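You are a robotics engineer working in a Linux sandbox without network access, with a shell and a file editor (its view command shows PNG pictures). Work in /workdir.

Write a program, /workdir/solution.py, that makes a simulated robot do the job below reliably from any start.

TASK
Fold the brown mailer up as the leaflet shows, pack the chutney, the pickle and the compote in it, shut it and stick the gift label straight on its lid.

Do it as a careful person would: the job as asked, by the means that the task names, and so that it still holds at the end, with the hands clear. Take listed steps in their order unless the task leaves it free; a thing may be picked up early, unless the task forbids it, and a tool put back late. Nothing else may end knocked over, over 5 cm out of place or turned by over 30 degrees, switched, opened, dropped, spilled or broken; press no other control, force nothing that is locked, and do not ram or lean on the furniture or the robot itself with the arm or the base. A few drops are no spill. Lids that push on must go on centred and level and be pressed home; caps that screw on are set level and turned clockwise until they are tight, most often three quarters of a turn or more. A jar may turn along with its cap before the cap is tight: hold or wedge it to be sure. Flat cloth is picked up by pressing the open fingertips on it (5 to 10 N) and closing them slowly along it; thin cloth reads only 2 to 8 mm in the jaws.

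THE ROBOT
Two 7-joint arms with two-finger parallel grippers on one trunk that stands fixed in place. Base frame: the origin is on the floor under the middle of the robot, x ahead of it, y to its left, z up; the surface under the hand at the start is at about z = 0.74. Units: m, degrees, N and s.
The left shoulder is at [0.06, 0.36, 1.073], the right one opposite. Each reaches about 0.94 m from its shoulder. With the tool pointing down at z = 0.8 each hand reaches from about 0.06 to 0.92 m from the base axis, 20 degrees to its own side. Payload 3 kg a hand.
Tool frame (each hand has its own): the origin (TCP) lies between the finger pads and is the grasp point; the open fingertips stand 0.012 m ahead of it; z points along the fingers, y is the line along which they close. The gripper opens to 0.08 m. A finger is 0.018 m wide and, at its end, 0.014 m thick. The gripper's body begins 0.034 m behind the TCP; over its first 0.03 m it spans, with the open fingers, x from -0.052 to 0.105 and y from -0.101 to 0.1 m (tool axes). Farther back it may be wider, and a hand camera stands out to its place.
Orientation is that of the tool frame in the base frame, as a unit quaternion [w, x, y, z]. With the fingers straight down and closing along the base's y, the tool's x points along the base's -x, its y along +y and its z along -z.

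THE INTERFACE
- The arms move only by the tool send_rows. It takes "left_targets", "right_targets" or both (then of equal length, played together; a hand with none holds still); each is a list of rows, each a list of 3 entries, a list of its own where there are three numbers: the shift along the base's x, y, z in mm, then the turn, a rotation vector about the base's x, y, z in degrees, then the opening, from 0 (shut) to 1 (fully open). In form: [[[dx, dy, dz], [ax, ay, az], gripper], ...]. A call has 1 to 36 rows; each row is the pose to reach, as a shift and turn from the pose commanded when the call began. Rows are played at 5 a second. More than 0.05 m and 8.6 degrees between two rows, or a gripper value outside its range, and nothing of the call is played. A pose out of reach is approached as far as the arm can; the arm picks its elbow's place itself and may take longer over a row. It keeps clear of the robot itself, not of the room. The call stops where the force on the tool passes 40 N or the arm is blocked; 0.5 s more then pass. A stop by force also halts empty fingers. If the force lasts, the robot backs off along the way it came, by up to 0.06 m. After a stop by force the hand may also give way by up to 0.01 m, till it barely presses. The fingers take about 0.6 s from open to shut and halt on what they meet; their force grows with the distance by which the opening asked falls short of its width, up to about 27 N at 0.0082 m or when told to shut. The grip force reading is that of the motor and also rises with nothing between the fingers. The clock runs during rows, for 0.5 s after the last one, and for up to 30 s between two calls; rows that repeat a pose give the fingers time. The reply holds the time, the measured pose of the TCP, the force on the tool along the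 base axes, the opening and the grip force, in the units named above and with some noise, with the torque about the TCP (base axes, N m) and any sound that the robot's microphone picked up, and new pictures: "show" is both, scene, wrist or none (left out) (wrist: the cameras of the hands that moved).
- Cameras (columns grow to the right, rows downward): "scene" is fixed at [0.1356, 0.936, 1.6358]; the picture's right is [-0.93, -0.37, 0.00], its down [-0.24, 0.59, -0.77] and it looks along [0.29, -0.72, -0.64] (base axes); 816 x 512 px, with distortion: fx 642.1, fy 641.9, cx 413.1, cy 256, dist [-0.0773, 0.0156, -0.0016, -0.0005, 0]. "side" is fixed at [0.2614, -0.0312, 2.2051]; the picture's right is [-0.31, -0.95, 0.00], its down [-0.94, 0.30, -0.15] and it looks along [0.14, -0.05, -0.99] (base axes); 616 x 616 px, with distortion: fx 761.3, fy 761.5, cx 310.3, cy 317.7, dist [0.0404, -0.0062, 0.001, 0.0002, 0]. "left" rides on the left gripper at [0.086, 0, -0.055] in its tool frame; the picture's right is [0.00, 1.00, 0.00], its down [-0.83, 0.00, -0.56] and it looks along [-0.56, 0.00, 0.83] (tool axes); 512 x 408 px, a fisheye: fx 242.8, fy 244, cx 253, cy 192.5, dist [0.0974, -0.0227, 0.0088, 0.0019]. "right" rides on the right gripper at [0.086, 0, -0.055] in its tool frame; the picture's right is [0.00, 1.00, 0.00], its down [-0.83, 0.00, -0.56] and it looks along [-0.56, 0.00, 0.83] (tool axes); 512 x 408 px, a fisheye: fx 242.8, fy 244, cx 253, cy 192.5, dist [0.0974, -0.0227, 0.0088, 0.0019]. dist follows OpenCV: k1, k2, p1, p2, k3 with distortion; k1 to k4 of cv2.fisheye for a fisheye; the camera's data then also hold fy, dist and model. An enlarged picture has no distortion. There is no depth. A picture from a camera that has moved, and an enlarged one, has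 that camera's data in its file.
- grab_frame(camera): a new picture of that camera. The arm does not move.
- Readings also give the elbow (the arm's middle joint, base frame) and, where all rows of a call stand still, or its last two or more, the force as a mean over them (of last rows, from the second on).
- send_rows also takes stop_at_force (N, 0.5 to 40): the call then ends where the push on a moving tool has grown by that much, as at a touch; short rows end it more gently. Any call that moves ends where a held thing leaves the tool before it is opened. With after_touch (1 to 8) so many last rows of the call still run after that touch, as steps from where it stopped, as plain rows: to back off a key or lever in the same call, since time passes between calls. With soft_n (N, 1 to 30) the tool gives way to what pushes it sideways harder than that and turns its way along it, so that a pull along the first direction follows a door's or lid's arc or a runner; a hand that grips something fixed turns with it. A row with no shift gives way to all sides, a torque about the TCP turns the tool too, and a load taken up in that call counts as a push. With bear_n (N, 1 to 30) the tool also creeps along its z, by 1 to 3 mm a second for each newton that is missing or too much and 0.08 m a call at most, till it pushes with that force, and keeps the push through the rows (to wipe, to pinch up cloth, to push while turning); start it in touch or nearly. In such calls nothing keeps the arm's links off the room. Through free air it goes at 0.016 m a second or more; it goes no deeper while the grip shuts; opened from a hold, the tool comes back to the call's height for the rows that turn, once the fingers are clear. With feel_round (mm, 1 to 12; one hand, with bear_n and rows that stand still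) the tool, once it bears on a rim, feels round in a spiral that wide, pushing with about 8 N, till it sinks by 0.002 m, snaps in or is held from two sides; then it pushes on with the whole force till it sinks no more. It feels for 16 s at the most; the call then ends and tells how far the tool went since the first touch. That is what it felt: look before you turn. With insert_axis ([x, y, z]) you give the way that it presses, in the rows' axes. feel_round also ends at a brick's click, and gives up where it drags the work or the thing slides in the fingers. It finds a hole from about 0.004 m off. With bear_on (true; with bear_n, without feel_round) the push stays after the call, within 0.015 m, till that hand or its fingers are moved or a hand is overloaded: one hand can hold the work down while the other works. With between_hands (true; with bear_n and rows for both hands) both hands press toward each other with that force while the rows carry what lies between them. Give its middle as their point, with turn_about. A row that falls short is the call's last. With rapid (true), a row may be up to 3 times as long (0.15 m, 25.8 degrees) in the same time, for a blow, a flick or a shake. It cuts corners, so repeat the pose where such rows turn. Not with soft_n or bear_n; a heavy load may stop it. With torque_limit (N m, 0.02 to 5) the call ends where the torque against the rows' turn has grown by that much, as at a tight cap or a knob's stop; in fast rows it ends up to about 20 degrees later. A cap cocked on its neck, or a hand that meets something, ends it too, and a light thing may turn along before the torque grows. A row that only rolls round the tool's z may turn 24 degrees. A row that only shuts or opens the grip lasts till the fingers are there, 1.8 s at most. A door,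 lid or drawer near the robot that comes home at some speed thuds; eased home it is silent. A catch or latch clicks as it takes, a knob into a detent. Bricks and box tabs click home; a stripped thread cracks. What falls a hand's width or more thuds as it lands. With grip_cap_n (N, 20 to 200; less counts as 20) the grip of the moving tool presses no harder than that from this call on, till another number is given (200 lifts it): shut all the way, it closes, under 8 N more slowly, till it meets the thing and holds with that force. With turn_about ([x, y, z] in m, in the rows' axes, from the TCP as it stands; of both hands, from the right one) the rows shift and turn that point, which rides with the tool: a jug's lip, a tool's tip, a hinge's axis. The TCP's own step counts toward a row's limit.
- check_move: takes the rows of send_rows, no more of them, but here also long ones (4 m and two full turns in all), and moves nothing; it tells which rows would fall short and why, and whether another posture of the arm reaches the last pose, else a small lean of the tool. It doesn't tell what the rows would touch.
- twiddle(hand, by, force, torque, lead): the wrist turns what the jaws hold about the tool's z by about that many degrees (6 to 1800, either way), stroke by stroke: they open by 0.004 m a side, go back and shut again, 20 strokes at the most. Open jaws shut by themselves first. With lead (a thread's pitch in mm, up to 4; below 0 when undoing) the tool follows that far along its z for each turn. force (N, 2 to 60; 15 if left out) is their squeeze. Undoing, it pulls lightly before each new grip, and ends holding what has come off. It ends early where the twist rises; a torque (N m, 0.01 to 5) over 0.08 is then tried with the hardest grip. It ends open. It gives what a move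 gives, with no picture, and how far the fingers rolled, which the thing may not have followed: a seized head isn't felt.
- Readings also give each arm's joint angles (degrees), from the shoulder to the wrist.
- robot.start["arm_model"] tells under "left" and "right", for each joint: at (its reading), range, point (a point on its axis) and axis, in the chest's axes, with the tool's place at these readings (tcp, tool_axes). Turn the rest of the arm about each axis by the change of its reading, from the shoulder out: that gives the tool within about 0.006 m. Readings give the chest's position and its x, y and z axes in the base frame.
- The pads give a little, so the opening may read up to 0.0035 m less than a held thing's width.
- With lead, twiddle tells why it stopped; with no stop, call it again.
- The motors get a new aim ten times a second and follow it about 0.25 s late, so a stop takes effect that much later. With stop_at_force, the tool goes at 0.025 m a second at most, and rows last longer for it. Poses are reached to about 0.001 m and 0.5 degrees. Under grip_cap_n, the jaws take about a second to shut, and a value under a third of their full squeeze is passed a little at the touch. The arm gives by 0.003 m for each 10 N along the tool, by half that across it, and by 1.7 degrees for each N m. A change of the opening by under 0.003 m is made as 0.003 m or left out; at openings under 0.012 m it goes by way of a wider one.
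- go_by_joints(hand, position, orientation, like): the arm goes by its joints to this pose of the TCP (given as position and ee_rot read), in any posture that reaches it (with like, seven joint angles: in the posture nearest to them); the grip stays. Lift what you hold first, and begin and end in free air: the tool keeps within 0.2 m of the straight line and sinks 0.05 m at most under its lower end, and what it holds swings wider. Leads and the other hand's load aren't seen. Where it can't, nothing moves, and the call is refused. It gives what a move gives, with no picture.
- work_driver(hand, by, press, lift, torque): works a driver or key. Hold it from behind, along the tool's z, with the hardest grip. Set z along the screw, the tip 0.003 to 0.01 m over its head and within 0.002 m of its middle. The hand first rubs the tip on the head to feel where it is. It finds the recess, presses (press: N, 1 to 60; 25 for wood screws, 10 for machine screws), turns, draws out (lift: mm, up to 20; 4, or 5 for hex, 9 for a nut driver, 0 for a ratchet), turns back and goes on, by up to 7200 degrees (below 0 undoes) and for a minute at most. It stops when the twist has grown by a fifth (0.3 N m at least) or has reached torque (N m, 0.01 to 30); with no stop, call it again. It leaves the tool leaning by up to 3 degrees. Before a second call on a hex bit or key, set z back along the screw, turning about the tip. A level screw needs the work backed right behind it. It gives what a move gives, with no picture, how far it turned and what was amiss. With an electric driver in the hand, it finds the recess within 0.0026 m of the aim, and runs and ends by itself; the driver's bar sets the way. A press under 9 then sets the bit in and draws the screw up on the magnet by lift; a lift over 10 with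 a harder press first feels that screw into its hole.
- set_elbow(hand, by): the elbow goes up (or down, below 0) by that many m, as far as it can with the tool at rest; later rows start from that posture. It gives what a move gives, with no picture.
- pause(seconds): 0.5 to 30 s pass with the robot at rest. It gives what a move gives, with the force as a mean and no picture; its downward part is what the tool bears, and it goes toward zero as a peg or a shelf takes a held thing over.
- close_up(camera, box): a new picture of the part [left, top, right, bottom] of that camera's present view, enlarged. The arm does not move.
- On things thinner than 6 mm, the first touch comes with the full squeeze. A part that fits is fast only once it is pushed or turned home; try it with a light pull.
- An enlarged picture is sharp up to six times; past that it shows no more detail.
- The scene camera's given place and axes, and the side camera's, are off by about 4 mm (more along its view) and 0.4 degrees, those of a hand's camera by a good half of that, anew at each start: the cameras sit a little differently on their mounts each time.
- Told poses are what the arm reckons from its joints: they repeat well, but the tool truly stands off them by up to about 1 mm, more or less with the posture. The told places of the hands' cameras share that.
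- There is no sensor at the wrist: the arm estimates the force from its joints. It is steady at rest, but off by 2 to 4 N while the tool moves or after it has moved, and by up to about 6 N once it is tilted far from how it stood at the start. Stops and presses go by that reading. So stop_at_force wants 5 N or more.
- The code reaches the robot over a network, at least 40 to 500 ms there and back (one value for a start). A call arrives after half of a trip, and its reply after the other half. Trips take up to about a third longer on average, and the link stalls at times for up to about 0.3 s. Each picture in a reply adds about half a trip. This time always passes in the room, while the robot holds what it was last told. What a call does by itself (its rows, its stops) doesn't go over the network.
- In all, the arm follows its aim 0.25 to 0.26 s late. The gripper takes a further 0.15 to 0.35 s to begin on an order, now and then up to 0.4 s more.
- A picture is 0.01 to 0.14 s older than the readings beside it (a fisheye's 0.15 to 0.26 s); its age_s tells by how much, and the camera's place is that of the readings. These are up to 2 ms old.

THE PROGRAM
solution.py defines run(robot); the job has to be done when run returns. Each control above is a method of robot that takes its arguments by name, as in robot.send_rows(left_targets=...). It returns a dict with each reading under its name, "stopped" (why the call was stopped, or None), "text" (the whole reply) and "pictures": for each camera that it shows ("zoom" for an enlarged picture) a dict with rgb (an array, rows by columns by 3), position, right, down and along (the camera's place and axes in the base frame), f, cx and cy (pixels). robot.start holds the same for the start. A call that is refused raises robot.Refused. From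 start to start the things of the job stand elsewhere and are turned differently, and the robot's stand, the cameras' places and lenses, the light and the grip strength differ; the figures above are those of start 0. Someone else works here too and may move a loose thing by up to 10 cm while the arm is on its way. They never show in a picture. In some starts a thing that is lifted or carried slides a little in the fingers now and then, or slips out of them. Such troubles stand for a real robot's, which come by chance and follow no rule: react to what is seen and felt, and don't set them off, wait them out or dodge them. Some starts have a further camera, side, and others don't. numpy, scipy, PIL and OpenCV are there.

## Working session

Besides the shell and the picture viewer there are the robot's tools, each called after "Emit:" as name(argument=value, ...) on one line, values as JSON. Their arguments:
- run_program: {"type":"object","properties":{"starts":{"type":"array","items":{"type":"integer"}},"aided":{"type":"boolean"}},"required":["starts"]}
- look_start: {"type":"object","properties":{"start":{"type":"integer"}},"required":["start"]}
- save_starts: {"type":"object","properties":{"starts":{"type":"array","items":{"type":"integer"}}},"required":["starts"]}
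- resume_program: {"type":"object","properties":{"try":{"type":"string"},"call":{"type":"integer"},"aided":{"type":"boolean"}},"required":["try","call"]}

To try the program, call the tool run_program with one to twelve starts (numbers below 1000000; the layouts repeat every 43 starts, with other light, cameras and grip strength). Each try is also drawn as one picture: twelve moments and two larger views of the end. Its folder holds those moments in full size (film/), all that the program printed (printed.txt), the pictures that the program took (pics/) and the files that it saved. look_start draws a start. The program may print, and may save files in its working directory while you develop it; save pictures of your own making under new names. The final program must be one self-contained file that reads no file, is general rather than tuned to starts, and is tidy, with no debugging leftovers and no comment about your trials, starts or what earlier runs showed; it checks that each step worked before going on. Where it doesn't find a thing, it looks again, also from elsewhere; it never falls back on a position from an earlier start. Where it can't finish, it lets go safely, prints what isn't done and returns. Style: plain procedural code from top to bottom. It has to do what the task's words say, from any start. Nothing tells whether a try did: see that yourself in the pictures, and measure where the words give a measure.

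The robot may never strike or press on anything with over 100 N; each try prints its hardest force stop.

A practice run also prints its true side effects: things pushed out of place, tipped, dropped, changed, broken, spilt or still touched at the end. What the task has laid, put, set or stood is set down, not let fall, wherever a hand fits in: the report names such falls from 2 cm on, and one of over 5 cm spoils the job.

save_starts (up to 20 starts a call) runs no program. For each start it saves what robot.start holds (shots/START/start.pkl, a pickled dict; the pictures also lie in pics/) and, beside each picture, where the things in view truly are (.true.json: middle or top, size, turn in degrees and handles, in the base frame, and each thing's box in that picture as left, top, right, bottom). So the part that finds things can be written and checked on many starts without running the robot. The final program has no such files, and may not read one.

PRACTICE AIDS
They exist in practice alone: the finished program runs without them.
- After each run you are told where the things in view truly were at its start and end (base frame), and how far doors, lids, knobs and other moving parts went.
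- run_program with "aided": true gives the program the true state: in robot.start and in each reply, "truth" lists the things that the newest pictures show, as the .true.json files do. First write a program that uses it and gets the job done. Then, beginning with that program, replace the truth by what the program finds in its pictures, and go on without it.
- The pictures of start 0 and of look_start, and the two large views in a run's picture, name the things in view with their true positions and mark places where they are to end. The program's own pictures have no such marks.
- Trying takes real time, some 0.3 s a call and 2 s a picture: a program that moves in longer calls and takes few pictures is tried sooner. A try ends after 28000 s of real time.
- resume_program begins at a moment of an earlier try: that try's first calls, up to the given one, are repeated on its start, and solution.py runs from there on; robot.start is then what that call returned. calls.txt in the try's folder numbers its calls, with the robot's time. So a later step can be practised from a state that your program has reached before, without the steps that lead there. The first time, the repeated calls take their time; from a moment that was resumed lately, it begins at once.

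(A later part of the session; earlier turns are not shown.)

Emit:
resume_program(try="029_start12", call=76, aided=true)

```text
start 12: the program ran to its end; ended at 197 s after 20 calls; force stops 1, the hardest at 40 N; side effects: jam box front is still touched; picture: runs/035_start12/film.png
truly, at the start (base frame, m): brown mailer middle [0.461, -0.05, 0.741], turned -81.0 degrees; chutney middle [0.749, 0.117, 0.762], turned -11.0 degrees; brown mailer inside top [0.465, -0.05, 0.743], turned -81.0 degrees; pickle middle [0.563, 0.342, 0.762], turned -173.0 degrees; compote middle [0.644, 0.242, 0.762], turned -111.0 degrees; gift label middle [0.583, -0.459, 0.815], turned -76.0 degrees; brown mailer left inner wall middle [0.426, 0.165, 0.742], turned to 0.0 degrees (shut 90.0, open 0.0); brown mailer left back ear middle [0.538, 0.099, 0.742], turned to 0.0 degrees (shut 90.0, open 0.0); brown mailer left wall top middle [0.432, 0.128, 0.742], turned to 0.0 degrees (shut 90.0, open 0.0); brown mailer left outer wall middle [0.438, 0.091, 0.742], turned to 0.0 degrees (shut 90.0, open 0.0); brown mailer right wall top middle [0.491, -0.229, 0.742], turned to 0.0 degrees (shut 90.0, open 0.0); brown mailer right outer wall middle [0.485, -0.191, 0.742], turned to 0.0 degrees (shut 90.0, open 0.0); brown mailer right inner wall middle [0.497, -0.265, 0.742], turned to 0.0 degrees (shut 90.0, open 0.0); brown mailer left lid wing middle [0.64, 0.104, 0.742], turned to 0.0 degrees (shut 90.0, open 0.0); brown mailer right front ear middle [0.385, -0.2, 0.741], turned to 0.0 degrees (shut 90.0, open 0.0); brown mailer right back ear middle [0.582, -0.167, 0.742], turned to 0.0 degrees (shut 90.0, open 0.0)
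truly, at the end (base frame, m): brown mailer middle [0.514, -0.064, 0.741], turned -72.0 degrees; chutney middle [0.749, 0.118, 0.762], turned -11.0 degrees; brown mailer inside top [0.517, -0.062, 0.743], turned -72.0 degrees; pickle middle [0.563, 0.342, 0.762], turned -173.0 degrees; compote middle [0.644, 0.242, 0.762], turned -111.0 degrees; gift label middle [0.583, -0.459, 0.815], turned -76.0 degrees; brown mailer front wall middle [0.423, -0.092, 0.76], turned to 32.9 degrees (shut 90.0, open 0.0); brown mailer right front ear middle [0.471, -0.187, 0.785], turned to 89.9 degrees (shut 90.0, open 0.0); brown mailer left front ear middle [0.407, 0.013, 0.785], turned to 88.7 degrees (shut 90.0, open 0.0); brown mailer left outer wall middle [0.47, 0.073, 0.742], turned to 0.1 degrees (shut 90.0, open 0.0); brown mailer left back ear middle [0.549, 0.065, 0.785], turned to 76.2 degrees (shut 90.0, open 0.0); brown mailer left wall top middle [0.459, 0.109, 0.742], turned to 0.5 degrees (shut 90.0, open 0.0); brown mailer left inner wall middle [0.449, 0.14, 0.758], turned to 27.8 degrees (shut 90.0, open 0.0); brown mailer right outer wall middle [0.557, -0.2, 0.742], turned to 0.1 degrees (shut 90.0, open 0.0); brown mailer right wall top middle [0.568, -0.236, 0.742], turned to 0.5 degrees (shut 90.0, open 0.0); brown mailer left lid wing middle [0.638, 0.105, 0.828], turned to 1.2 degrees (shut 90.0, open 0.0)
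truly, parts that move: brown mailer left inner wall turns from 90 (shut) to 0 (open) degrees: 0 at the start, 0 to 27.9 on the way, 27.8 at the end; brown mailer left back ear turns from 90 (shut) to 0 (open) degrees: 0 at the start, 0 to 90.7 on the way, 76.2 at the end; brown mailer left wall top turns from 90 (shut) to 0 (open) degrees: 0 at the start, 0 to 0.5 on the way, 0.5 at the end; brown mailer left outer wall turns from 90 (shut) to 0 (open) degrees: 0 at the start, 0 to 0.5 on the way, 0.1 at the end; brown mailer right wall top turns from 90 (shut) to 0 (open) degrees: 0 at the start, 0 to 0.5 on the way, 0.5 at the end; brown mailer right outer wall turns from 90 (shut) to 0 (open) degrees: 0 at the start, 0 to 0.1 on the way, 0.1 at the end; brown mailer right inner wall turns from 90 (shut) to 0 (open) degrees: 0 at the start, 0 to 26.6 on the way, 26.6 at the end; brown mailer left lid wing turns from 90 (shut) to 0 (open) degrees: 0 at the start, 0 to 1.2 on the way, 1.2 at the end
resume match 0.506449510224529
[0.0 0.0 0.0 t0] B78 F39 L78 riw=27
[6.4 0.6 9.2] [0.0 0.0 0.0 t0] B89 F38 L89 riw=27
press [-0.3  6.  26. ] [-0.23, 0.99, 0.05] [0.0 0.0 0.0 t0] B92 F37 L92 riw=27
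posture right [-75.  26.  78. 149. -47.  35. -57.] 0.0 q[-75  25  78 149 -46  35 -58] sw24
q[-68  10  98 161 -46  18 -28] sw10
[-0.3 -0.4 -0.1 t0] B92 F37 L92 BACK=92 FRONT=37 liw=28 q[-18  24  42 151 -82  17   0] sw16
  STOP stopped in row 2 (left hand): the force on the tool passed its limit at 40 N (the readings
60 [-1.9 -1.3  0.3] [0.5 0.6 2.3] [6.6 -2.5 3.7 t0] B91 F42 L91 BACK=91 FRONT=42 lbe=88 liw=28
90 [-2.  -1.   0.5] [1.3 3.5 1.5] [29.0 -10.5 13.8 t0] B92 F59 L92 BACK=92 FRONT=58 lbe=78 liw=28
tilt [-2.3  0.4  0.2] [1.9 2.5 0. ] [30.6 -11.9 14.8 t0] B92 F55 L92 BACK=92 FRONT=54 lbe=77 liw=28 q[-32  32  54 143 -40  33 -22] sw26
30 [-3.2 -1.1  2.4] [2.1 4.1 0.5] [32.4 -11.6 15.3 t0] B92 F52 L92 BACK=92 FRONT=51 lbe=76 liw=28
36 [-8.8 -5.5 14. ] [3.5 3.9 0.1] [32.9 -11.6 15.5 t0] B92 F48 L92 BACK=92 FRONT=47 lbe=76 liw=28
40 [-11.3  -6.7  21. ] [4.1 3.9 0.6] [33.5 -11.4 15.4 t0] B92 F46 L92 BACK=92 FRONT=46 lbe=76 liw=28
open [-0.4  0.1 -0.1] [49.7 -21.2 6.6 t0] B40 F33 BACK=40 FRONT=33 lbe=76 liw=28
up [-0.9 -0.6 -0.3] [49.7 -21.6 6.6 t0] B40 F33 L40 FRONT=33 lbe=76 liw=28 q[ 54  14 -16 142 -17  18  66] sw-4
```

```bash
cd /workdir && ls -la && ls runs | tail -5 && wc -l dev/*.py
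```

```text
total 72
drwxr-xr-x 10 agent agent  4096 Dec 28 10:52 .
drwxr-xr-x 22 root  root   4096 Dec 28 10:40 ..
drwxr-xr-x  2 agent agent  4096 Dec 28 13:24 __pycache__
drwxr-xr-x  2 agent agent  4096 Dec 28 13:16 dev
-rwxr-xr-x  1 agent agent   111 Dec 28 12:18 mk.sh
drwxr-xr-x  2 agent agent  4096 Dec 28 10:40 pics
drwxr-xr-x 36 agent agent  4096 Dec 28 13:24 runs
drwxr-xr-x 48 agent agent  4096 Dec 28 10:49 shots
-rw-r--r--  1 agent agent 18360 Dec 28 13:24 solution.py
drwxr-xr-x  3 agent agent  4096 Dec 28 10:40 start0
drwxr-xr-x  2 agent agent  4096 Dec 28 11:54 tools
drwxr-xr-x  2 agent agent  4096 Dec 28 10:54 view
031_start12
032_start12
033_start12
034_start12
035_start12
   17 dev/e01.py
   21 dev/e02.py
   26 dev/e03.py
   26 dev/e04.py
   20 dev/e05.py
   16 dev/e06.py
   49 dev/e07.py
   21 dev/e08.py
   17 dev/e09.py
   21 dev/e10.py
   31 dev/e11.py
    2 dev/e12.py
    8 dev/e13.py
   16 dev/e14.py
    2 dev/e15.py
   15 dev/e16.py
   82 dev/fold.py
  206 dev/lib.py
  596 total
```

```bash
cd /workdir && cat dev/lib.py dev/fold.py
```

```text
import numpy as np, cv2, pickle, json
from scipy.spatial.transform import Rotation as Rot, Slerp
np.set_printoptions(precision=1, suppress=True, linewidth=200)
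S = {}
DOWN = np.diag([-1.0, 1.0, -1.0])
def rv(v): return Rot.from_rotvec(np.radians(v)).as_matrix()
def rx(a): return rv([a,0,0])
def ry(a): return rv([0,a,0])
def rz(a): return rv([0,0,a])
def sind(a): return np.sin(np.radians(a))
def cosd(a): return np.cos(np.radians(a))
def V(*a): return np.array(a,float)
def measured(h):
    r=S['last']; q=r[h+'_ee_rot']
    return np.array(r[h+'_position'])*1000, Rot.from_quat([q[1],q[2],q[3],q[0]]).as_matrix()
def sync(h):
    p,R=measured(h); S[h]=(p,R,S[h][2])
def init(robot):
    S['robot']=robot; S['last']=robot.start; S['n']=0
    st=robot.start if 'arm_model' in robot.start else pickle.load(open('/workdir/shots/12/start.pkl','rb'))
    S['model']=st['arm_model']; S['chest']=(np.array(robot.start['chest position'])*1000,np.array(robot.start['chest axes']).T)
    for h in ('left','right'):
        p,R=measured(h); S[h]=(p,R,robot.start[h+'_opening']*1000)
    if robot.start['time_s']>0:
        import glob
        best=(2.0,None)
        for f in sorted(glob.glob('/workdir/runs/*/state.jsonl')):
            for l in open(f):
                j=json.loads(l); e=sum(np.linalg.norm(measured(h)[0]-j['m'][h]) for h in ('left','right'))+abs(j['t']-robot.start['time_s'])*0.2
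                if e<best[0]: best=(e,j)
        print('resume match',best[0])
        if best[1]:
            for h in ('left','right'): S[h]=(np.array(best[1][h][0]),np.array(best[1][h][1]),best[1][h][2])
            if best[1]['c']: setbox(best[1]['c'],best[1]['yaw'])
def savestate():
    with open('state.jsonl','a') as f: f.write(json.dumps({'t':S['last']['time_s'],'m':{h:measured(h)[0].tolist() for h in ('left','right')},'c':S['c'].tolist() if 'c' in S else None,'yaw':S.get('yaw'),**{h:[S[h][0].tolist(),S[h][1].tolist(),float(S[h][2])] for h in ('left','right')}})+'\n')
def call(name,**k):
    r=getattr(S['robot'],name)(**k)
    if 'left_position' in r:
        S['last']=r
        if name=='send_rows':
            with open('log.jsonl','a') as f: f.write(json.dumps({'k':k,'r':{a:b for a,b in r.items() if a not in('pictures','text','truth')},'truth':r.get('truth')},default=str)+'\n')
        for l in r['text'].split('\n'):
            if 'sound' in l or 'heard' in l or 'click' in l or 'thud' in l: print('  SOUND',l)
    if 'truth' in r: S['truth']=r['truth']
    return r
def steps(a,b,v,w):
    return max(np.linalg.norm(b[0]-a[0])/(v*0.2), np.degrees(Rot.from_matrix(b[1]@a[1].T).magnitude())/(w*0.2),1e-3)
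def blend(a,b,t):
    d=Rot.from_matrix(b[1]@a[1].T).as_rotvec()
    return a[0]+(b[0]-a[0])*t, Rot.from_rotvec(d*t).as_matrix()@a[1], a[2]+(b[2]-a[2])*t
def move(left=None,right=None,v=150,w=40,hold=0,free=False,**opt):
    """paths are lists of world poses (p mm, R, opening mm); equally long lists are played in step"""
    paths={h:(p if isinstance(p,list) else [p]) for h,p in (('left',left),('right',right)) if p is not None}
    n=max(len(p) for p in paths.values())
    paths={h:[S[h]]+p+[p[-1]]*(n-len(p)) for h,p in paths.items()}
    rows={h:[] for h in paths}
    for i in range(n):
        m=int(np.ceil(max(steps(p[i],p[i+1],v,w) for p in paths.values())))
        for h,p in paths.items(): rows[h]+=[blend(p[i],p[i+1],(j+1)/m) for j in range(m)]
    for h in rows: rows[h]+=[rows[h][-1]]*hold
    N=len(rows[h])
    for i in range(0,N,36):
        k={}
        for h in rows:
            p0,R0,_=S[h]
            k[h+'_targets']=[[(p-p0).round(3).tolist(),np.degrees(Rot.from_matrix(R@R0.T).as_rotvec()).round(3).tolist(),float(np.clip(g/80,0,1))] for p,R,g in rows[h][i:i+36]]
        before={h:S[h] for h in rows}
        r=call('send_rows',**k,**opt)
        for h in rows: S[h]=rows[h][i:i+36][-1]
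        bad=[l for l in r['text'].split('\n') if 'out of reach' in l]
        if bad:
            print('  SHORT',bad)
            for h in rows:
                if any(l.startswith(h) for l in bad): sync(h)
        if r['stopped']:
            if 'stop_at_force' not in opt: print('  STOP',r['stopped'][:90])
            sync('left'); sync('right'); savestate()
            return r
    for h in rows:
        e=measured(h)[0]-S[h][0]
        if np.linalg.norm(e)>16 and 'bear_n' not in opt: print('  off',h,e, [l for l in r['text'].split('\n') if ':' not in l or 'short' in l])
        if free or 'bear_n' in opt: sync(h)
    savestate()
    return r
def setbox(c,yaw): S['c']=V(c[0],c[1],740); S['yaw']=yaw; S['B']=rz(yaw)
def W(p,R=None,g=0,tip=(0,0,12)):
    """pose whose tool point `tip` is at box-frame point p"""
    R=S['B']@(DOWN if R is None else R)
    return S['c']+S['B']@np.array(p,float)-R@np.array(tip,float), R, g
def where(h,tip=(0,0,12)):
    p,R=measured(h); return S['B'].T@(p+R@np.array(tip,float)-S['c'])
def force(h): return S['B'].T@np.array(S['last'][h+'_contact_force'])
def things():
    t=S['truth']; t=t['things'] if isinstance(t,dict) else t
    return {x['name']:x for x in t}
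PIV={'':(0,0),' back wall':(66.5,0),' front wall':(-66.5,0),' left outer wall':(0,108.4),' right outer wall':(0,-108.4)}
FLAT={' lid':(135.4,0),' tuck flap':(265.2,0),' left wall top':(0,177.4),' right wall top':(0,-177.4),' left inner wall':(0,184.2),' right inner wall':(0,-184.2),' left back ear':(101.7,105),' right back ear':(101.7,-105),' left front ear':(-101.7,105),' right front ear':(-101.7,-105),' left lid wing':(198.7,97),' right lid wing':(198.7,-97)}
def boxfit():
    t=things(); A=[];Bw=[]
    for n,p in {**PIV,**FLAT}.items():
        x=t.get('brown mailer'+n)
        if x is None: continue
        q=x.get('pivot',x['centre'])
        if n in FLAT and q[2]>0.7425: continue
        A.append(p); Bw.append(np.array(q[:2])*1000)
    A=np.array(A,float); Bw=np.array(Bw); m=t.get('brown mailer')
    a=A-A.mean(0); b=Bw-Bw.mean(0); sn=(a[:,0]*b[:,1]-a[:,1]*b[:,0]).sum(); cs=(a*b).sum()
    if m: sn+=3000*sind(m['yaw']+90); cs+=3000*cosd(m['yaw']+90)
    yaw=np.degrees(np.arctan2(sn,cs))
    return Bw.mean(0)-rz(yaw)[:2,:2]@A.mean(0),yaw
def boxtruth(): setbox(*boxfit())
def short(n): return {'back wall':'BACK','front wall':'FRONT','lid':'LID','tuck flap':'TUCK'}.get(n[13:]) or ''.join(w[0] for w in n.split()[2:])
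def report(tag,cams=('side','scene'),save=True):
    d={}
    for c in cams:
        r=call('grab_frame',camera=c); d.update(things())
        if save: cv2.imwrite(f"v{S['n']:02d}_{tag}_{c}.png",r['pictures'][c]['rgb'][:,:,::-1])
    S['n']+=1; S['seen']=d
    m=d.get('brown mailer',{})
    if m: m=((S['B'].T@(np.array(m['centre'])*1000-S['c'])).round(0).tolist(),round(m['yaw']+90-S['yaw']),m['tilt'])
    print(tag,'t=%.0f'%S['last']['time_s'],m,' '.join(f"{short(n)}={t['now']:.0f}" for n,t in sorted(d.items()) if 'now' in t and abs(t['now'])>0.5),'| L',where('left'),force('left'),'R',where('right'),force('right'))
def zoom(tag,cam,p,half=150):
    """enlarged picture round a box-frame point"""
    c=S.setdefault('cams',{}).get(cam)
    if c is None or cam in ('left','right'): c=S['cams'][cam]=call('grab_frame',camera=cam)['pictures'][cam]
    d=(S['c']+S['B']@np.array(p,float))/1000-c['position']; z=d@c['along']
    u=c['cx']+c['f']*(d@c['right'])/z; v=c['cy']+c['f']*(d@c['down'])/z; s=half/1000*c['f']/z; H,Wd=c['rgb'].shape[:2]
    r=call('close_up',camera=cam,box=[int(max(0,u-s)),int(max(0,v-s)),int(min(Wd,u+s)),int(min(H,v+s))])
    cv2.imwrite(f"z{S['n']:02d}_{tag}_{cam}.png",r['pictures']['zoom']['rgb'][:,:,::-1]); S['n']+=1
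def press(h,n):
    r=move(**{h:S[h]},hold=8,bear_n=n,bear_on=True); return r
def walls():
    t=things(); o={}
    for key,names,sx in (('B',('left back ear','right back ear'),1),('F',('left front ear','right front ear'),-1),('L',('left lid wing','right lid wing'),1)):
        for n in names:
            x=t.get('brown mailer '+n)
            if x:
                a=S['B'].T@np.array(x['axis'])*(1 if n[0]=='l' else -1)*sx; o[key]=np.degrees(np.arctan2(a[2],a[0]*sx))
    return o
def ang():
    t=things(); m=t.get('brown mailer',{}); c,yaw=boxfit(); d=S['B'].T@(V(*c,740)-S['c'])
    return f"[{d[0]:.1f} {d[1]:.1f} {yaw-S['yaw']:.1f} t{m.get('tilt')}] "+''.join(f'{k}{v:.0f} ' for k,v in walls().items())+' '.join(f"{short(n)}={t['now']:.0f}" for n,t in sorted(t.items()) if 'now' in t and abs(t['now'])>1.5 and not ('ear' in n and abs(t['now']-90.5)<2))
def flapframe(h,u,R0):
    """h hinge point (box frame), u outward unit vector, R0 upright hand"""
    u=np.array(u,float); ax=np.cross(u,[0,0,1]); sg=np.sign(R0[:,1]@u)
    def pose(s,z,rho=0,g=80):
        return W(V(h[0],h[1],0)+u*s+V(0,0,z),rv(ax*rho)@R0,g,(0,sg*g/2,12))
    return pose
def arc(pose,a,r,rho=0,g=80):
    return pose(r*cosd(a)+1.5*sind(a),1.5+r*sind(a)-1.5*cosd(a),rho,g)
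def clearview():
    move(left=(V(400,420,1100),DOWN,80),right=(V(400,-450,1100),DOWN,80)); call('grab_frame',camera='side')
def pic(tag,c):
    r=call('grab_frame',camera=c); cv2.imwrite(f"v{S['n']:02d}_{tag}_{c}.png",r['pictures'][c]['rgb'][:,:,::-1]); S['n']+=1
def hold(hand,x,y,lean=12,z=-3):
    sg=1 if hand=='left' else -1; R=rx(-sg*lean)@rz(-90*sg)@DOWN
    move(**{hand:W((x,y,100),R,80)}); move(**{hand:W((x,y,10),R,80)}); move(**{hand:W((x,y,z),R,80)},v=25)
def up(hand,dz=90):
    p,R,g=S[hand]; move(**{hand:(p+V(0,0,dz),R,g)})
def E(a): return V(cosd(a),sind(a))
def Nn(a): return V(sind(a),-cosd(a))
def chain(th,sm,d): return V(0,1.5)+69*E(th)+7*E(th+sm/2)+d*E(th+sm)+1.5*Nn(th+sm)
def liftpath(pose,L,cut=4,s0=0,top=54,t=-3.5):
    r=L-cut
    return [pose(s0+r*cosd(a),0.2+r*sind(a),t) for a in np.arange(6,top+1,6)]
def toedge(hand,pose,L,cut=4,t=-3.5):
    move(**{hand:[pose(L+8,110,t),pose(L+8,6,t)]}); f0=force(hand); move(**{hand:[pose(L+6,0.2,t),pose(L-cut,0.2,t)]},v=25)
    print('  edge',force(hand)-f0)
def stage1(hand,pose,L,top=66):
    toedge(hand,pose,L); move(**{hand:liftpath(pose,L,4,0,top)}); print('  lift',force(hand),ang())
    move(**{hand:[pose(L*cosd(top)+6,L*sind(top)+6,-3.5),pose(L+6,L*sind(top),-10),pose(L+8,12,-20)]}); print('  rest',ang())
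def stage2(pose,L,top,rend=48,lend=0):
    path=[]
    for a in np.arange(20,66,7.5):    # edge rides on the pad
        ln=20; e=V(0,1.5)+L*E(a)+1.5*Nn(a); h=np.interp(a,[20,65],[17,12])
        path.append(pose(*(e-h*E(90-ln)),-ln))
    for a in list(np.arange(75,top,10))+[top]:
        path.append(arc(pose,a,np.interp(a,[70,110],[L-12,rend]),np.interp(a,[70,130],[-20,lend])))
    return path
from scipy.optimize import least_squares
def armfk(h,q):
    m=S['model'][h]; R=np.eye(3); t=np.zeros(3); pts=[]
    for a,p,d in zip(m['axis'],m['point'],np.array(q)-m['at']):
        p=np.array(p)*1000; pts.append(R@p+t); T=rv(np.array(a)*d); t=t+R@(p-T@p); R=R@T
    C=S['chest'][1]
    return S['chest'][0]+C@(R@(np.array(m['tcp'])*1000)+t), C@R@np.array(m['tool_axes']).T, S['chest'][0]+np.array(pts)@C.T
def swivel(h,pts):
    u=pts[5]-pts[1]; u/=np.linalg.norm(u); e=pts[3]-pts[1]; side=np.cross([0,0,1],u); side/=np.linalg.norm(side)
    return np.degrees(np.arctan2(e@side,e@np.cross(u,side)))*(1 if h=='left' else -1)
def ik(h,pose,sw,q0=None):
    lo,hi=np.array(S['model'][h]['range']).T
    def res(q):
        p,R,pts=armfk(h,q)
        return np.r_[p-pose[0],np.degrees(Rot.from_matrix(R@pose[1].T).as_rotvec())*3,(swivel(h,pts)-sw)*0.2]
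    sg=1 if h=='left' else -1; best=None
    for j7 in ((-135,-45,45) if q0 is None else (0,)):
        r=least_squares(res,V(0,25,-10*sg,130,0,25,j7) if q0 is None else q0,bounds=(lo+3,hi-3),max_nfev=60)
        if best is None or r.cost<best.cost-1e-3: best=r
    return best.x,np.sqrt(2*best.cost)
def posture(h,sw=30,pose=None):
    pose=pose or S[h]; q,e=ik(h,pose,sw); x,y,z,w=Rot.from_matrix(pose[1]).as_quat()
    r=call('go_by_joints',hand=h,position=(pose[0]/1000).tolist(),orientation=[w,x,y,z],like=q.tolist())
    S[h]=(pose[0],pose[1],S[h][2]); savestate(); print('posture',h,q.round(),round(e,1),joints(h))
def joints(h):
    q=np.array(S['last'][h+'_joint angles']); return f"q{q.round().astype(int)} sw{swivel(h,armfk(h,q)[2]):.0f}"
SG={'left':1,'right':-1}
def go(hand,pose,z=140,**k):
    """up, across, down to pose; z is the TCP's height over the table"""
    p,R,g=S[hand]; q=pose[0]; h=max(740+z,q[2])
    path=[(V(p[0],p[1],max(h,p[2])),R,g),(V(q[0],q[1],h),pose[1],pose[2]),pose]
    return move(**{hand:path},v=220,**k)
def bear(hand,n,f0):
    for _ in range(3):
        e=n-(force(hand)[2]-f0)
        if abs(e)<3: break
        p,R,g=S[hand]; move(**{hand:(p-V(0,0,np.clip(e/3,-6,6)),R,g)},v=30)
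def holdat(hand,x,y,lean=12,R=None,z=-3,g=80):
    sg=SG[hand]; R=rx(-sg*lean)@(rz(-90*sg)@DOWN if R is None else R)
    go(hand,W((x,y,12),R,g)); f0=force(hand)[2]; move(**{hand:W((x,y,z),R,g)},v=30); bear(hand,28,f0); boxtruth()
def focus(x0,x1,y0,y1,cam='side'):
    if 'cam'+cam not in S: S['cam'+cam]=call('grab_frame',camera=cam)['pictures'][cam]
    c=S['cam'+cam]; P=np.array([(S['c']+S['B']@V(x,y,0))/1000-c['position'] for x in (x0,x1) for y in (y0,y1)])
    z=P@c['along']; u=c['cx']+c['f']*(P@c['right'])/z; v=c['cy']+c['f']*(P@c['down'])/z
    call('close_up',camera=cam,box=[int(u.min()),int(v.min()),int(u.max()),int(v.max())]); print(' '.join(short(n) for n in things()))
def s1(hand,pose,L,top=66,cut=4,t=-3.5):
    go(hand,pose(L+8,7,t)); f0=force(hand); move(**{hand:[pose(L+6,0.2,t),pose(L-cut,0.2,t)]},v=25); f=force(hand)-f0
    move(**{hand:liftpath(pose,L,cut,0,top)}); a=ang()
    move(**{hand:[pose(L*cosd(top)+6,L*sind(top)+6,-3.5),pose(L+6,L*sind(top),-10)]}); print('s1',hand,f,a,'->',ang()); boxtruth()
def s2(hand,pose,L,top,rend=50,lend=-12,gend=30):
    path=[]
    for a in np.arange(20,66,7.5):
        e=V(0,1.5)+L*E(a)+1.5*Nn(a); h=np.interp(a,[20,65],[17,12]); path.append(pose(*(e-h*E(70)),-20))
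    def over(a): return arc(pose,a,np.interp(a,[70,110],[L-12,rend]),np.interp(a,[70,130],[-20,lend]),np.interp(a,[90,130],[80,gend]))
    path+=[over(a) for a in list(np.arange(75,top,10))+[top]]
    go(hand,pose(L+10,9,-20)); move(**{hand:path},hold=1); a=ang(); f=force(hand)
    move(**{hand:[over(a) for a in np.arange(top-10,70,-12)]+[pose(40,60,-20)]}); print('s2',hand,f,a,'->',ang()); boxtruth()
def look(tag):
    pic(tag,'scene'); pic(tag,'side')
def ch(th,sm,d): return V(108.5,1.5)+69*E(th)+7*E(th+0.13*sm)+d*E(th+sm)+1.5*Nn(th+sm)
def fingerA(sg,y,z,g,lean=0,outer=False):
    return W((0,sg*y,z),rx(-sg*lean)@DOWN,g,(0,-sg*(g/2+(14 if outer else 0)),12))
def carry(h,top=88):
    sg=SG[h]
    def pin(th,lean,g):
        q=V(108.5,1.5)+69*E(th)+7*E(th+0.13*(90+lean-th))+44*E(90+lean)
        return W((0,sg*q[0],q[1]),rx(sg*lean)@DOWN,g)
    go(h,pin(0,-4,50)); move(**{h:pin(0,-4,0)},hold=4); print('pinch',force(h),S['last'][h+'_opening'],ang())
    move(**{h:[pin(t,np.interp(t,[0,40,90],[-4,10,10]),0) for t in np.linspace(0,top,8)[1:]]}); print('carry',force(h),ang())
    move(**{h:[pin(t,10,0) for t in (75,60,45)]}); move(**{h:pin(45,10,50)},hold=2); up(h,40); print('carry rest',ang()); boxtruth()
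def claw(sg,th,dirn,d,extra=0,h=10):
    """finger A's inner corner on the inner wall, finger B's pad on the ridge"""
    a=ch(th,dirn-th,d); r=V(108.5,1.5)+73*E(th)+1.5*Nn(th); u=r-a; L=np.linalg.norm(u)
    lean=max(0,-np.degrees(np.arctan2(u[1],u[0]))+np.degrees(np.arcsin(h/L)))
    return fingerA(sg,*a,u@E(-lean)+extra,lean)

def stroke(h,sx,w0,w1,lean,keep=False):
    """pinch the ear of the back (sx=1) or front wall and turn it rigidly from w0 to w1"""
    sg=SG[h]
    def at(w,g,out=0):
        q=V(66.5,1.5)+50*E(w)+42*E(w+90); t=lean-(w-w0); q=q+out*E(90-t)
        return W((sx*q[0],sg*105,q[1]),ry(sx*t)@DOWN,g,(0,0,0))
    go(h,at(w0,40,35)); move(**{h:at(w0,40)}); move(**{h:at(w0,0)},hold=4); print('pinch',force(h),S['last'][h+'_opening'],ang())
    move(**{h:[at(w,0) for w in np.linspace(w0,w1,9)[1:]]}); print('stroke',force(h),ang())
    if keep: return
    w=0.565*w1-4
    move(**{h:[at(x,0) for x in np.linspace(w1,w,5)[1:]]}); move(**{h:at(w,40)},hold=2); move(**{h:at(w,40,45)}); print('rest',ang()); boxtruth()
def flaps(h):
    sg=SG[h]
    for x in (92,-92):
        ear=flapframe((x,sg*105),(0,sg,0),DOWN)
        s1(h,ear,62); s2(h,ear,62,178)
    s1(h,flapframe((0,sg*184.5),(0,sg,0),DOWN),66)
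def part1():
    clearview(); boxtruth()
    holdat('right',0,-215); flaps('left'); up('left'); up('right')
    holdat('left',0,160,18); flaps('right')
    stroke('right',-1,0,86,35); up('right'); up('left')
    holdat('right',0,-160,18)
    stroke('left',1,0,52,50); stroke('left',1,20,72,52); stroke('left',1,32,89,56,True)
def barpose(w,hh,lean,yaw,g=40,y=-66):
    e=V(66.5,1.5)+69*E(w)+1.5*Nn(w)
    return W((-e[0]-9*sind(yaw),y,e[1]),rz(-yaw)@ry(lean)@rz(90)@DOWN,g,(0,g/2,12-hh))
def hover(pose,z=170): return (V(pose[0][0],pose[0][1],740+z),pose[1],pose[2])
def turnabout(h,point,axis,deg,n=4):
    p,R,g=S[h]; c=S['c']+S['B']@np.array(point,float); a=S['B']@np.array(axis,float)
    return move(**{h:[(c+rv(a*t)@(p-c),rv(a*t)@R,g) for t in np.linspace(0,deg,n+1)[1:]]})
def now(n): return things()['brown mailer '+n]['now']
```

```bash
cd /workdir && cat dev/e15.py dev/e16.py dev/e14.py; cat mk.sh
```

```text
def run(robot):
    init(robot); part1(); look('a')
def run(robot):
    init(robot); call('grab_frame',camera='side'); boxtruth(); print(ang())
    turnabout('left',(66.5,0,1.5),(0,-1,0),91-walls()['B']); print(force('left'),ang()); boxtruth()
    turnabout('left',(25,105,45),(1,0,0),1.0,1); bear('left',27,0); print('press',force('left'),S['last']['left_torque'],ang())
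    up('right',100); p0=barpose(39,16,-8,0,y=-55); p1=(p0[0]-S['B']@V(12,0,0),p0[1],p0[2])
    posture('right',25,W((-30,-230,110),rz(90)@DOWN)); move(right=hover(p1,120)); print(joints('right'))
    move(right=[p1,p0]); print(ang(),joints('right'))
    for seg in ((50,60),(70,80,90)):
        move(right=[barpose(w,np.interp(w,[40,65,90],[16,13,22]),np.interp(w,[40,90],[-8,-2]),0,y=np.interp(w,[60,90],[-55,-66])) for w in seg]); print(seg[-1],force('right'),force('left'),ang())
    move(right=[barpose(90,22,0,22),barpose(90,24,10,22)]); print('tilt',force('right'),force('left'),ang(),joints('right')); f0=force('right')[2]
    for hh in (30,36,40,44,47):
        move(right=barpose(90,hh,10,22),v=30); print(hh,force('right'),force('left'),ang())
        if force('right')[2]-f0>20: break
    p,R,g=S['left']; move(left=(p,R,40),hold=3); print('open',force('right'),ang()); up('left',70); print('up',force('right'),ang(),joints('left'))
    look('b')
def run(robot):
    init(robot); call('grab_frame',camera='side'); boxtruth(); print(ang(),force('right'))
    h='left'; sg=1
    go(h,fingerA(sg,195,100,66,40))
    move(**{h:[fingerA(sg,*ch(44,d-44,50),66,40) for d in (100,115,130,146)]}); print('A',force(h),ang())
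    move(**{h:claw(sg,48,148,48)},hold=2); print('claw',force(h),ang())
    for t,d in ((65,158),(80,170),(88,185)):
        move(**{h:claw(sg,t,d,48)}); print(t,force(h),ang())
    for dirn,d in ((205,46),(225,46),(243,50)):
        move(**{h:claw(sg,90,dirn,d)},v=60); print(dirn,force(h),ang())
    for g,z in ((20,33),(13,33),(0,33),(0,30),(0,27),(0,24)):
        r=move(**{h:W((0,sg*(110.5-max(g,10)/2),z),DOWN,g)},v=60,hold=2); print(g,z,force(h),S['last'][h+'_opening'],ang())
        if r['stopped']: break
    zoom('a','left',(0,100,30),130)
    p,R,_=S[h]; move(**{h:(p,R,40)},hold=3); print('open',ang()); up(h); print('end',ang())
    zoom('a','scene',(0,100,30),130)
#!/bin/bash
cd /workdir; cat dev/lib.py dev/fold.py dev/$1.py > solution.py; python3 -m py_compile solution.py
```

```bash
cd /workdir && ls view pics | head -80; ls runs/035_start12 runs/029_start12; cat runs/035_start12/printed.txt
```

```text
pics:

view:
bf.png
leaf.png
m.png
ortho_all.png
side_all.png
runs/029_start12:
calls.txt
film
film.png
log.jsonl
pics
printed.txt
solution.py
state.jsonl
v00_a_scene.png
v01_a_side.png

runs/035_start12:
calls.txt
film
film.png
log.jsonl
pics
printed.txt
solution.py
state.jsonl
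v00_b_scene.png
v01_b_side.png
resume match 0.506449510224529
[0.0 0.0 0.0 t0] B78 F39 L78 riw=27
[6.4 0.6 9.2] [0.0 0.0 0.0 t0] B89 F38 L89 riw=27
press [-0.3  6.  26. ] [-0.23, 0.99, 0.05] [0.0 0.0 0.0 t0] B92 F37 L92 riw=27
posture right [-75.  26.  78. 149. -47.  35. -57.] 0.0 q[-75  25  78 149 -46  35 -58] sw24
q[-68  10  98 161 -46  18 -28] sw10
[-0.3 -0.4 -0.1 t0] B92 F37 L92 BACK=92 FRONT=37 liw=28 q[-18  24  42 151 -82  17   0] sw16
  STOP stopped in row 2 (left hand): the force on the tool passed its limit at 40 N (the readings
60 [-1.9 -1.3  0.3] [0.5 0.6 2.3] [6.6 -2.5 3.7 t0] B91 F42 L91 BACK=91 FRONT=42 lbe=88 liw=28
90 [-2.  -1.   0.5] [1.3 3.5 1.5] [29.0 -10.5 13.8 t0] B92 F59 L92 BACK=92 FRONT=58 lbe=78 liw=28
tilt [-2.3  0.4  0.2] [1.9 2.5 0. ] [30.6 -11.9 14.8 t0] B92 F55 L92 BACK=92 FRONT=54 lbe=77 liw=28 q[-32  32  54 143 -40  33 -22] sw26
30 [-3.2 -1.1  2.4] [2.1 4.1 0.5] [32.4 -11.6 15.3 t0] B92 F52 L92 BACK=92 FRONT=51 lbe=76 liw=28
36 [-8.8 -5.5 14. ] [3.5 3.9 0.1] [32.9 -11.6 15.5 t0] B92 F48 L92 BACK=92 FRONT=47 lbe=76 liw=28
40 [-11.3  -6.7  21. ] [4.1 3.9 0.6] [33.5 -11.4 15.4 t0] B92 F46 L92 BACK=92 FRONT=46 lbe=76 liw=28
open [-0.4  0.1 -0.1] [49.7 -21.2 6.6 t0] B40 F33 BACK=40 FRONT=33 lbe=76 liw=28
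up [-0.9 -0.6 -0.3] [49.7 -21.6 6.6 t0] B40 F33 L40 FRONT=33 lbe=76 liw=28 q[ 54  14 -16 142 -17  18  66] sw-4
```

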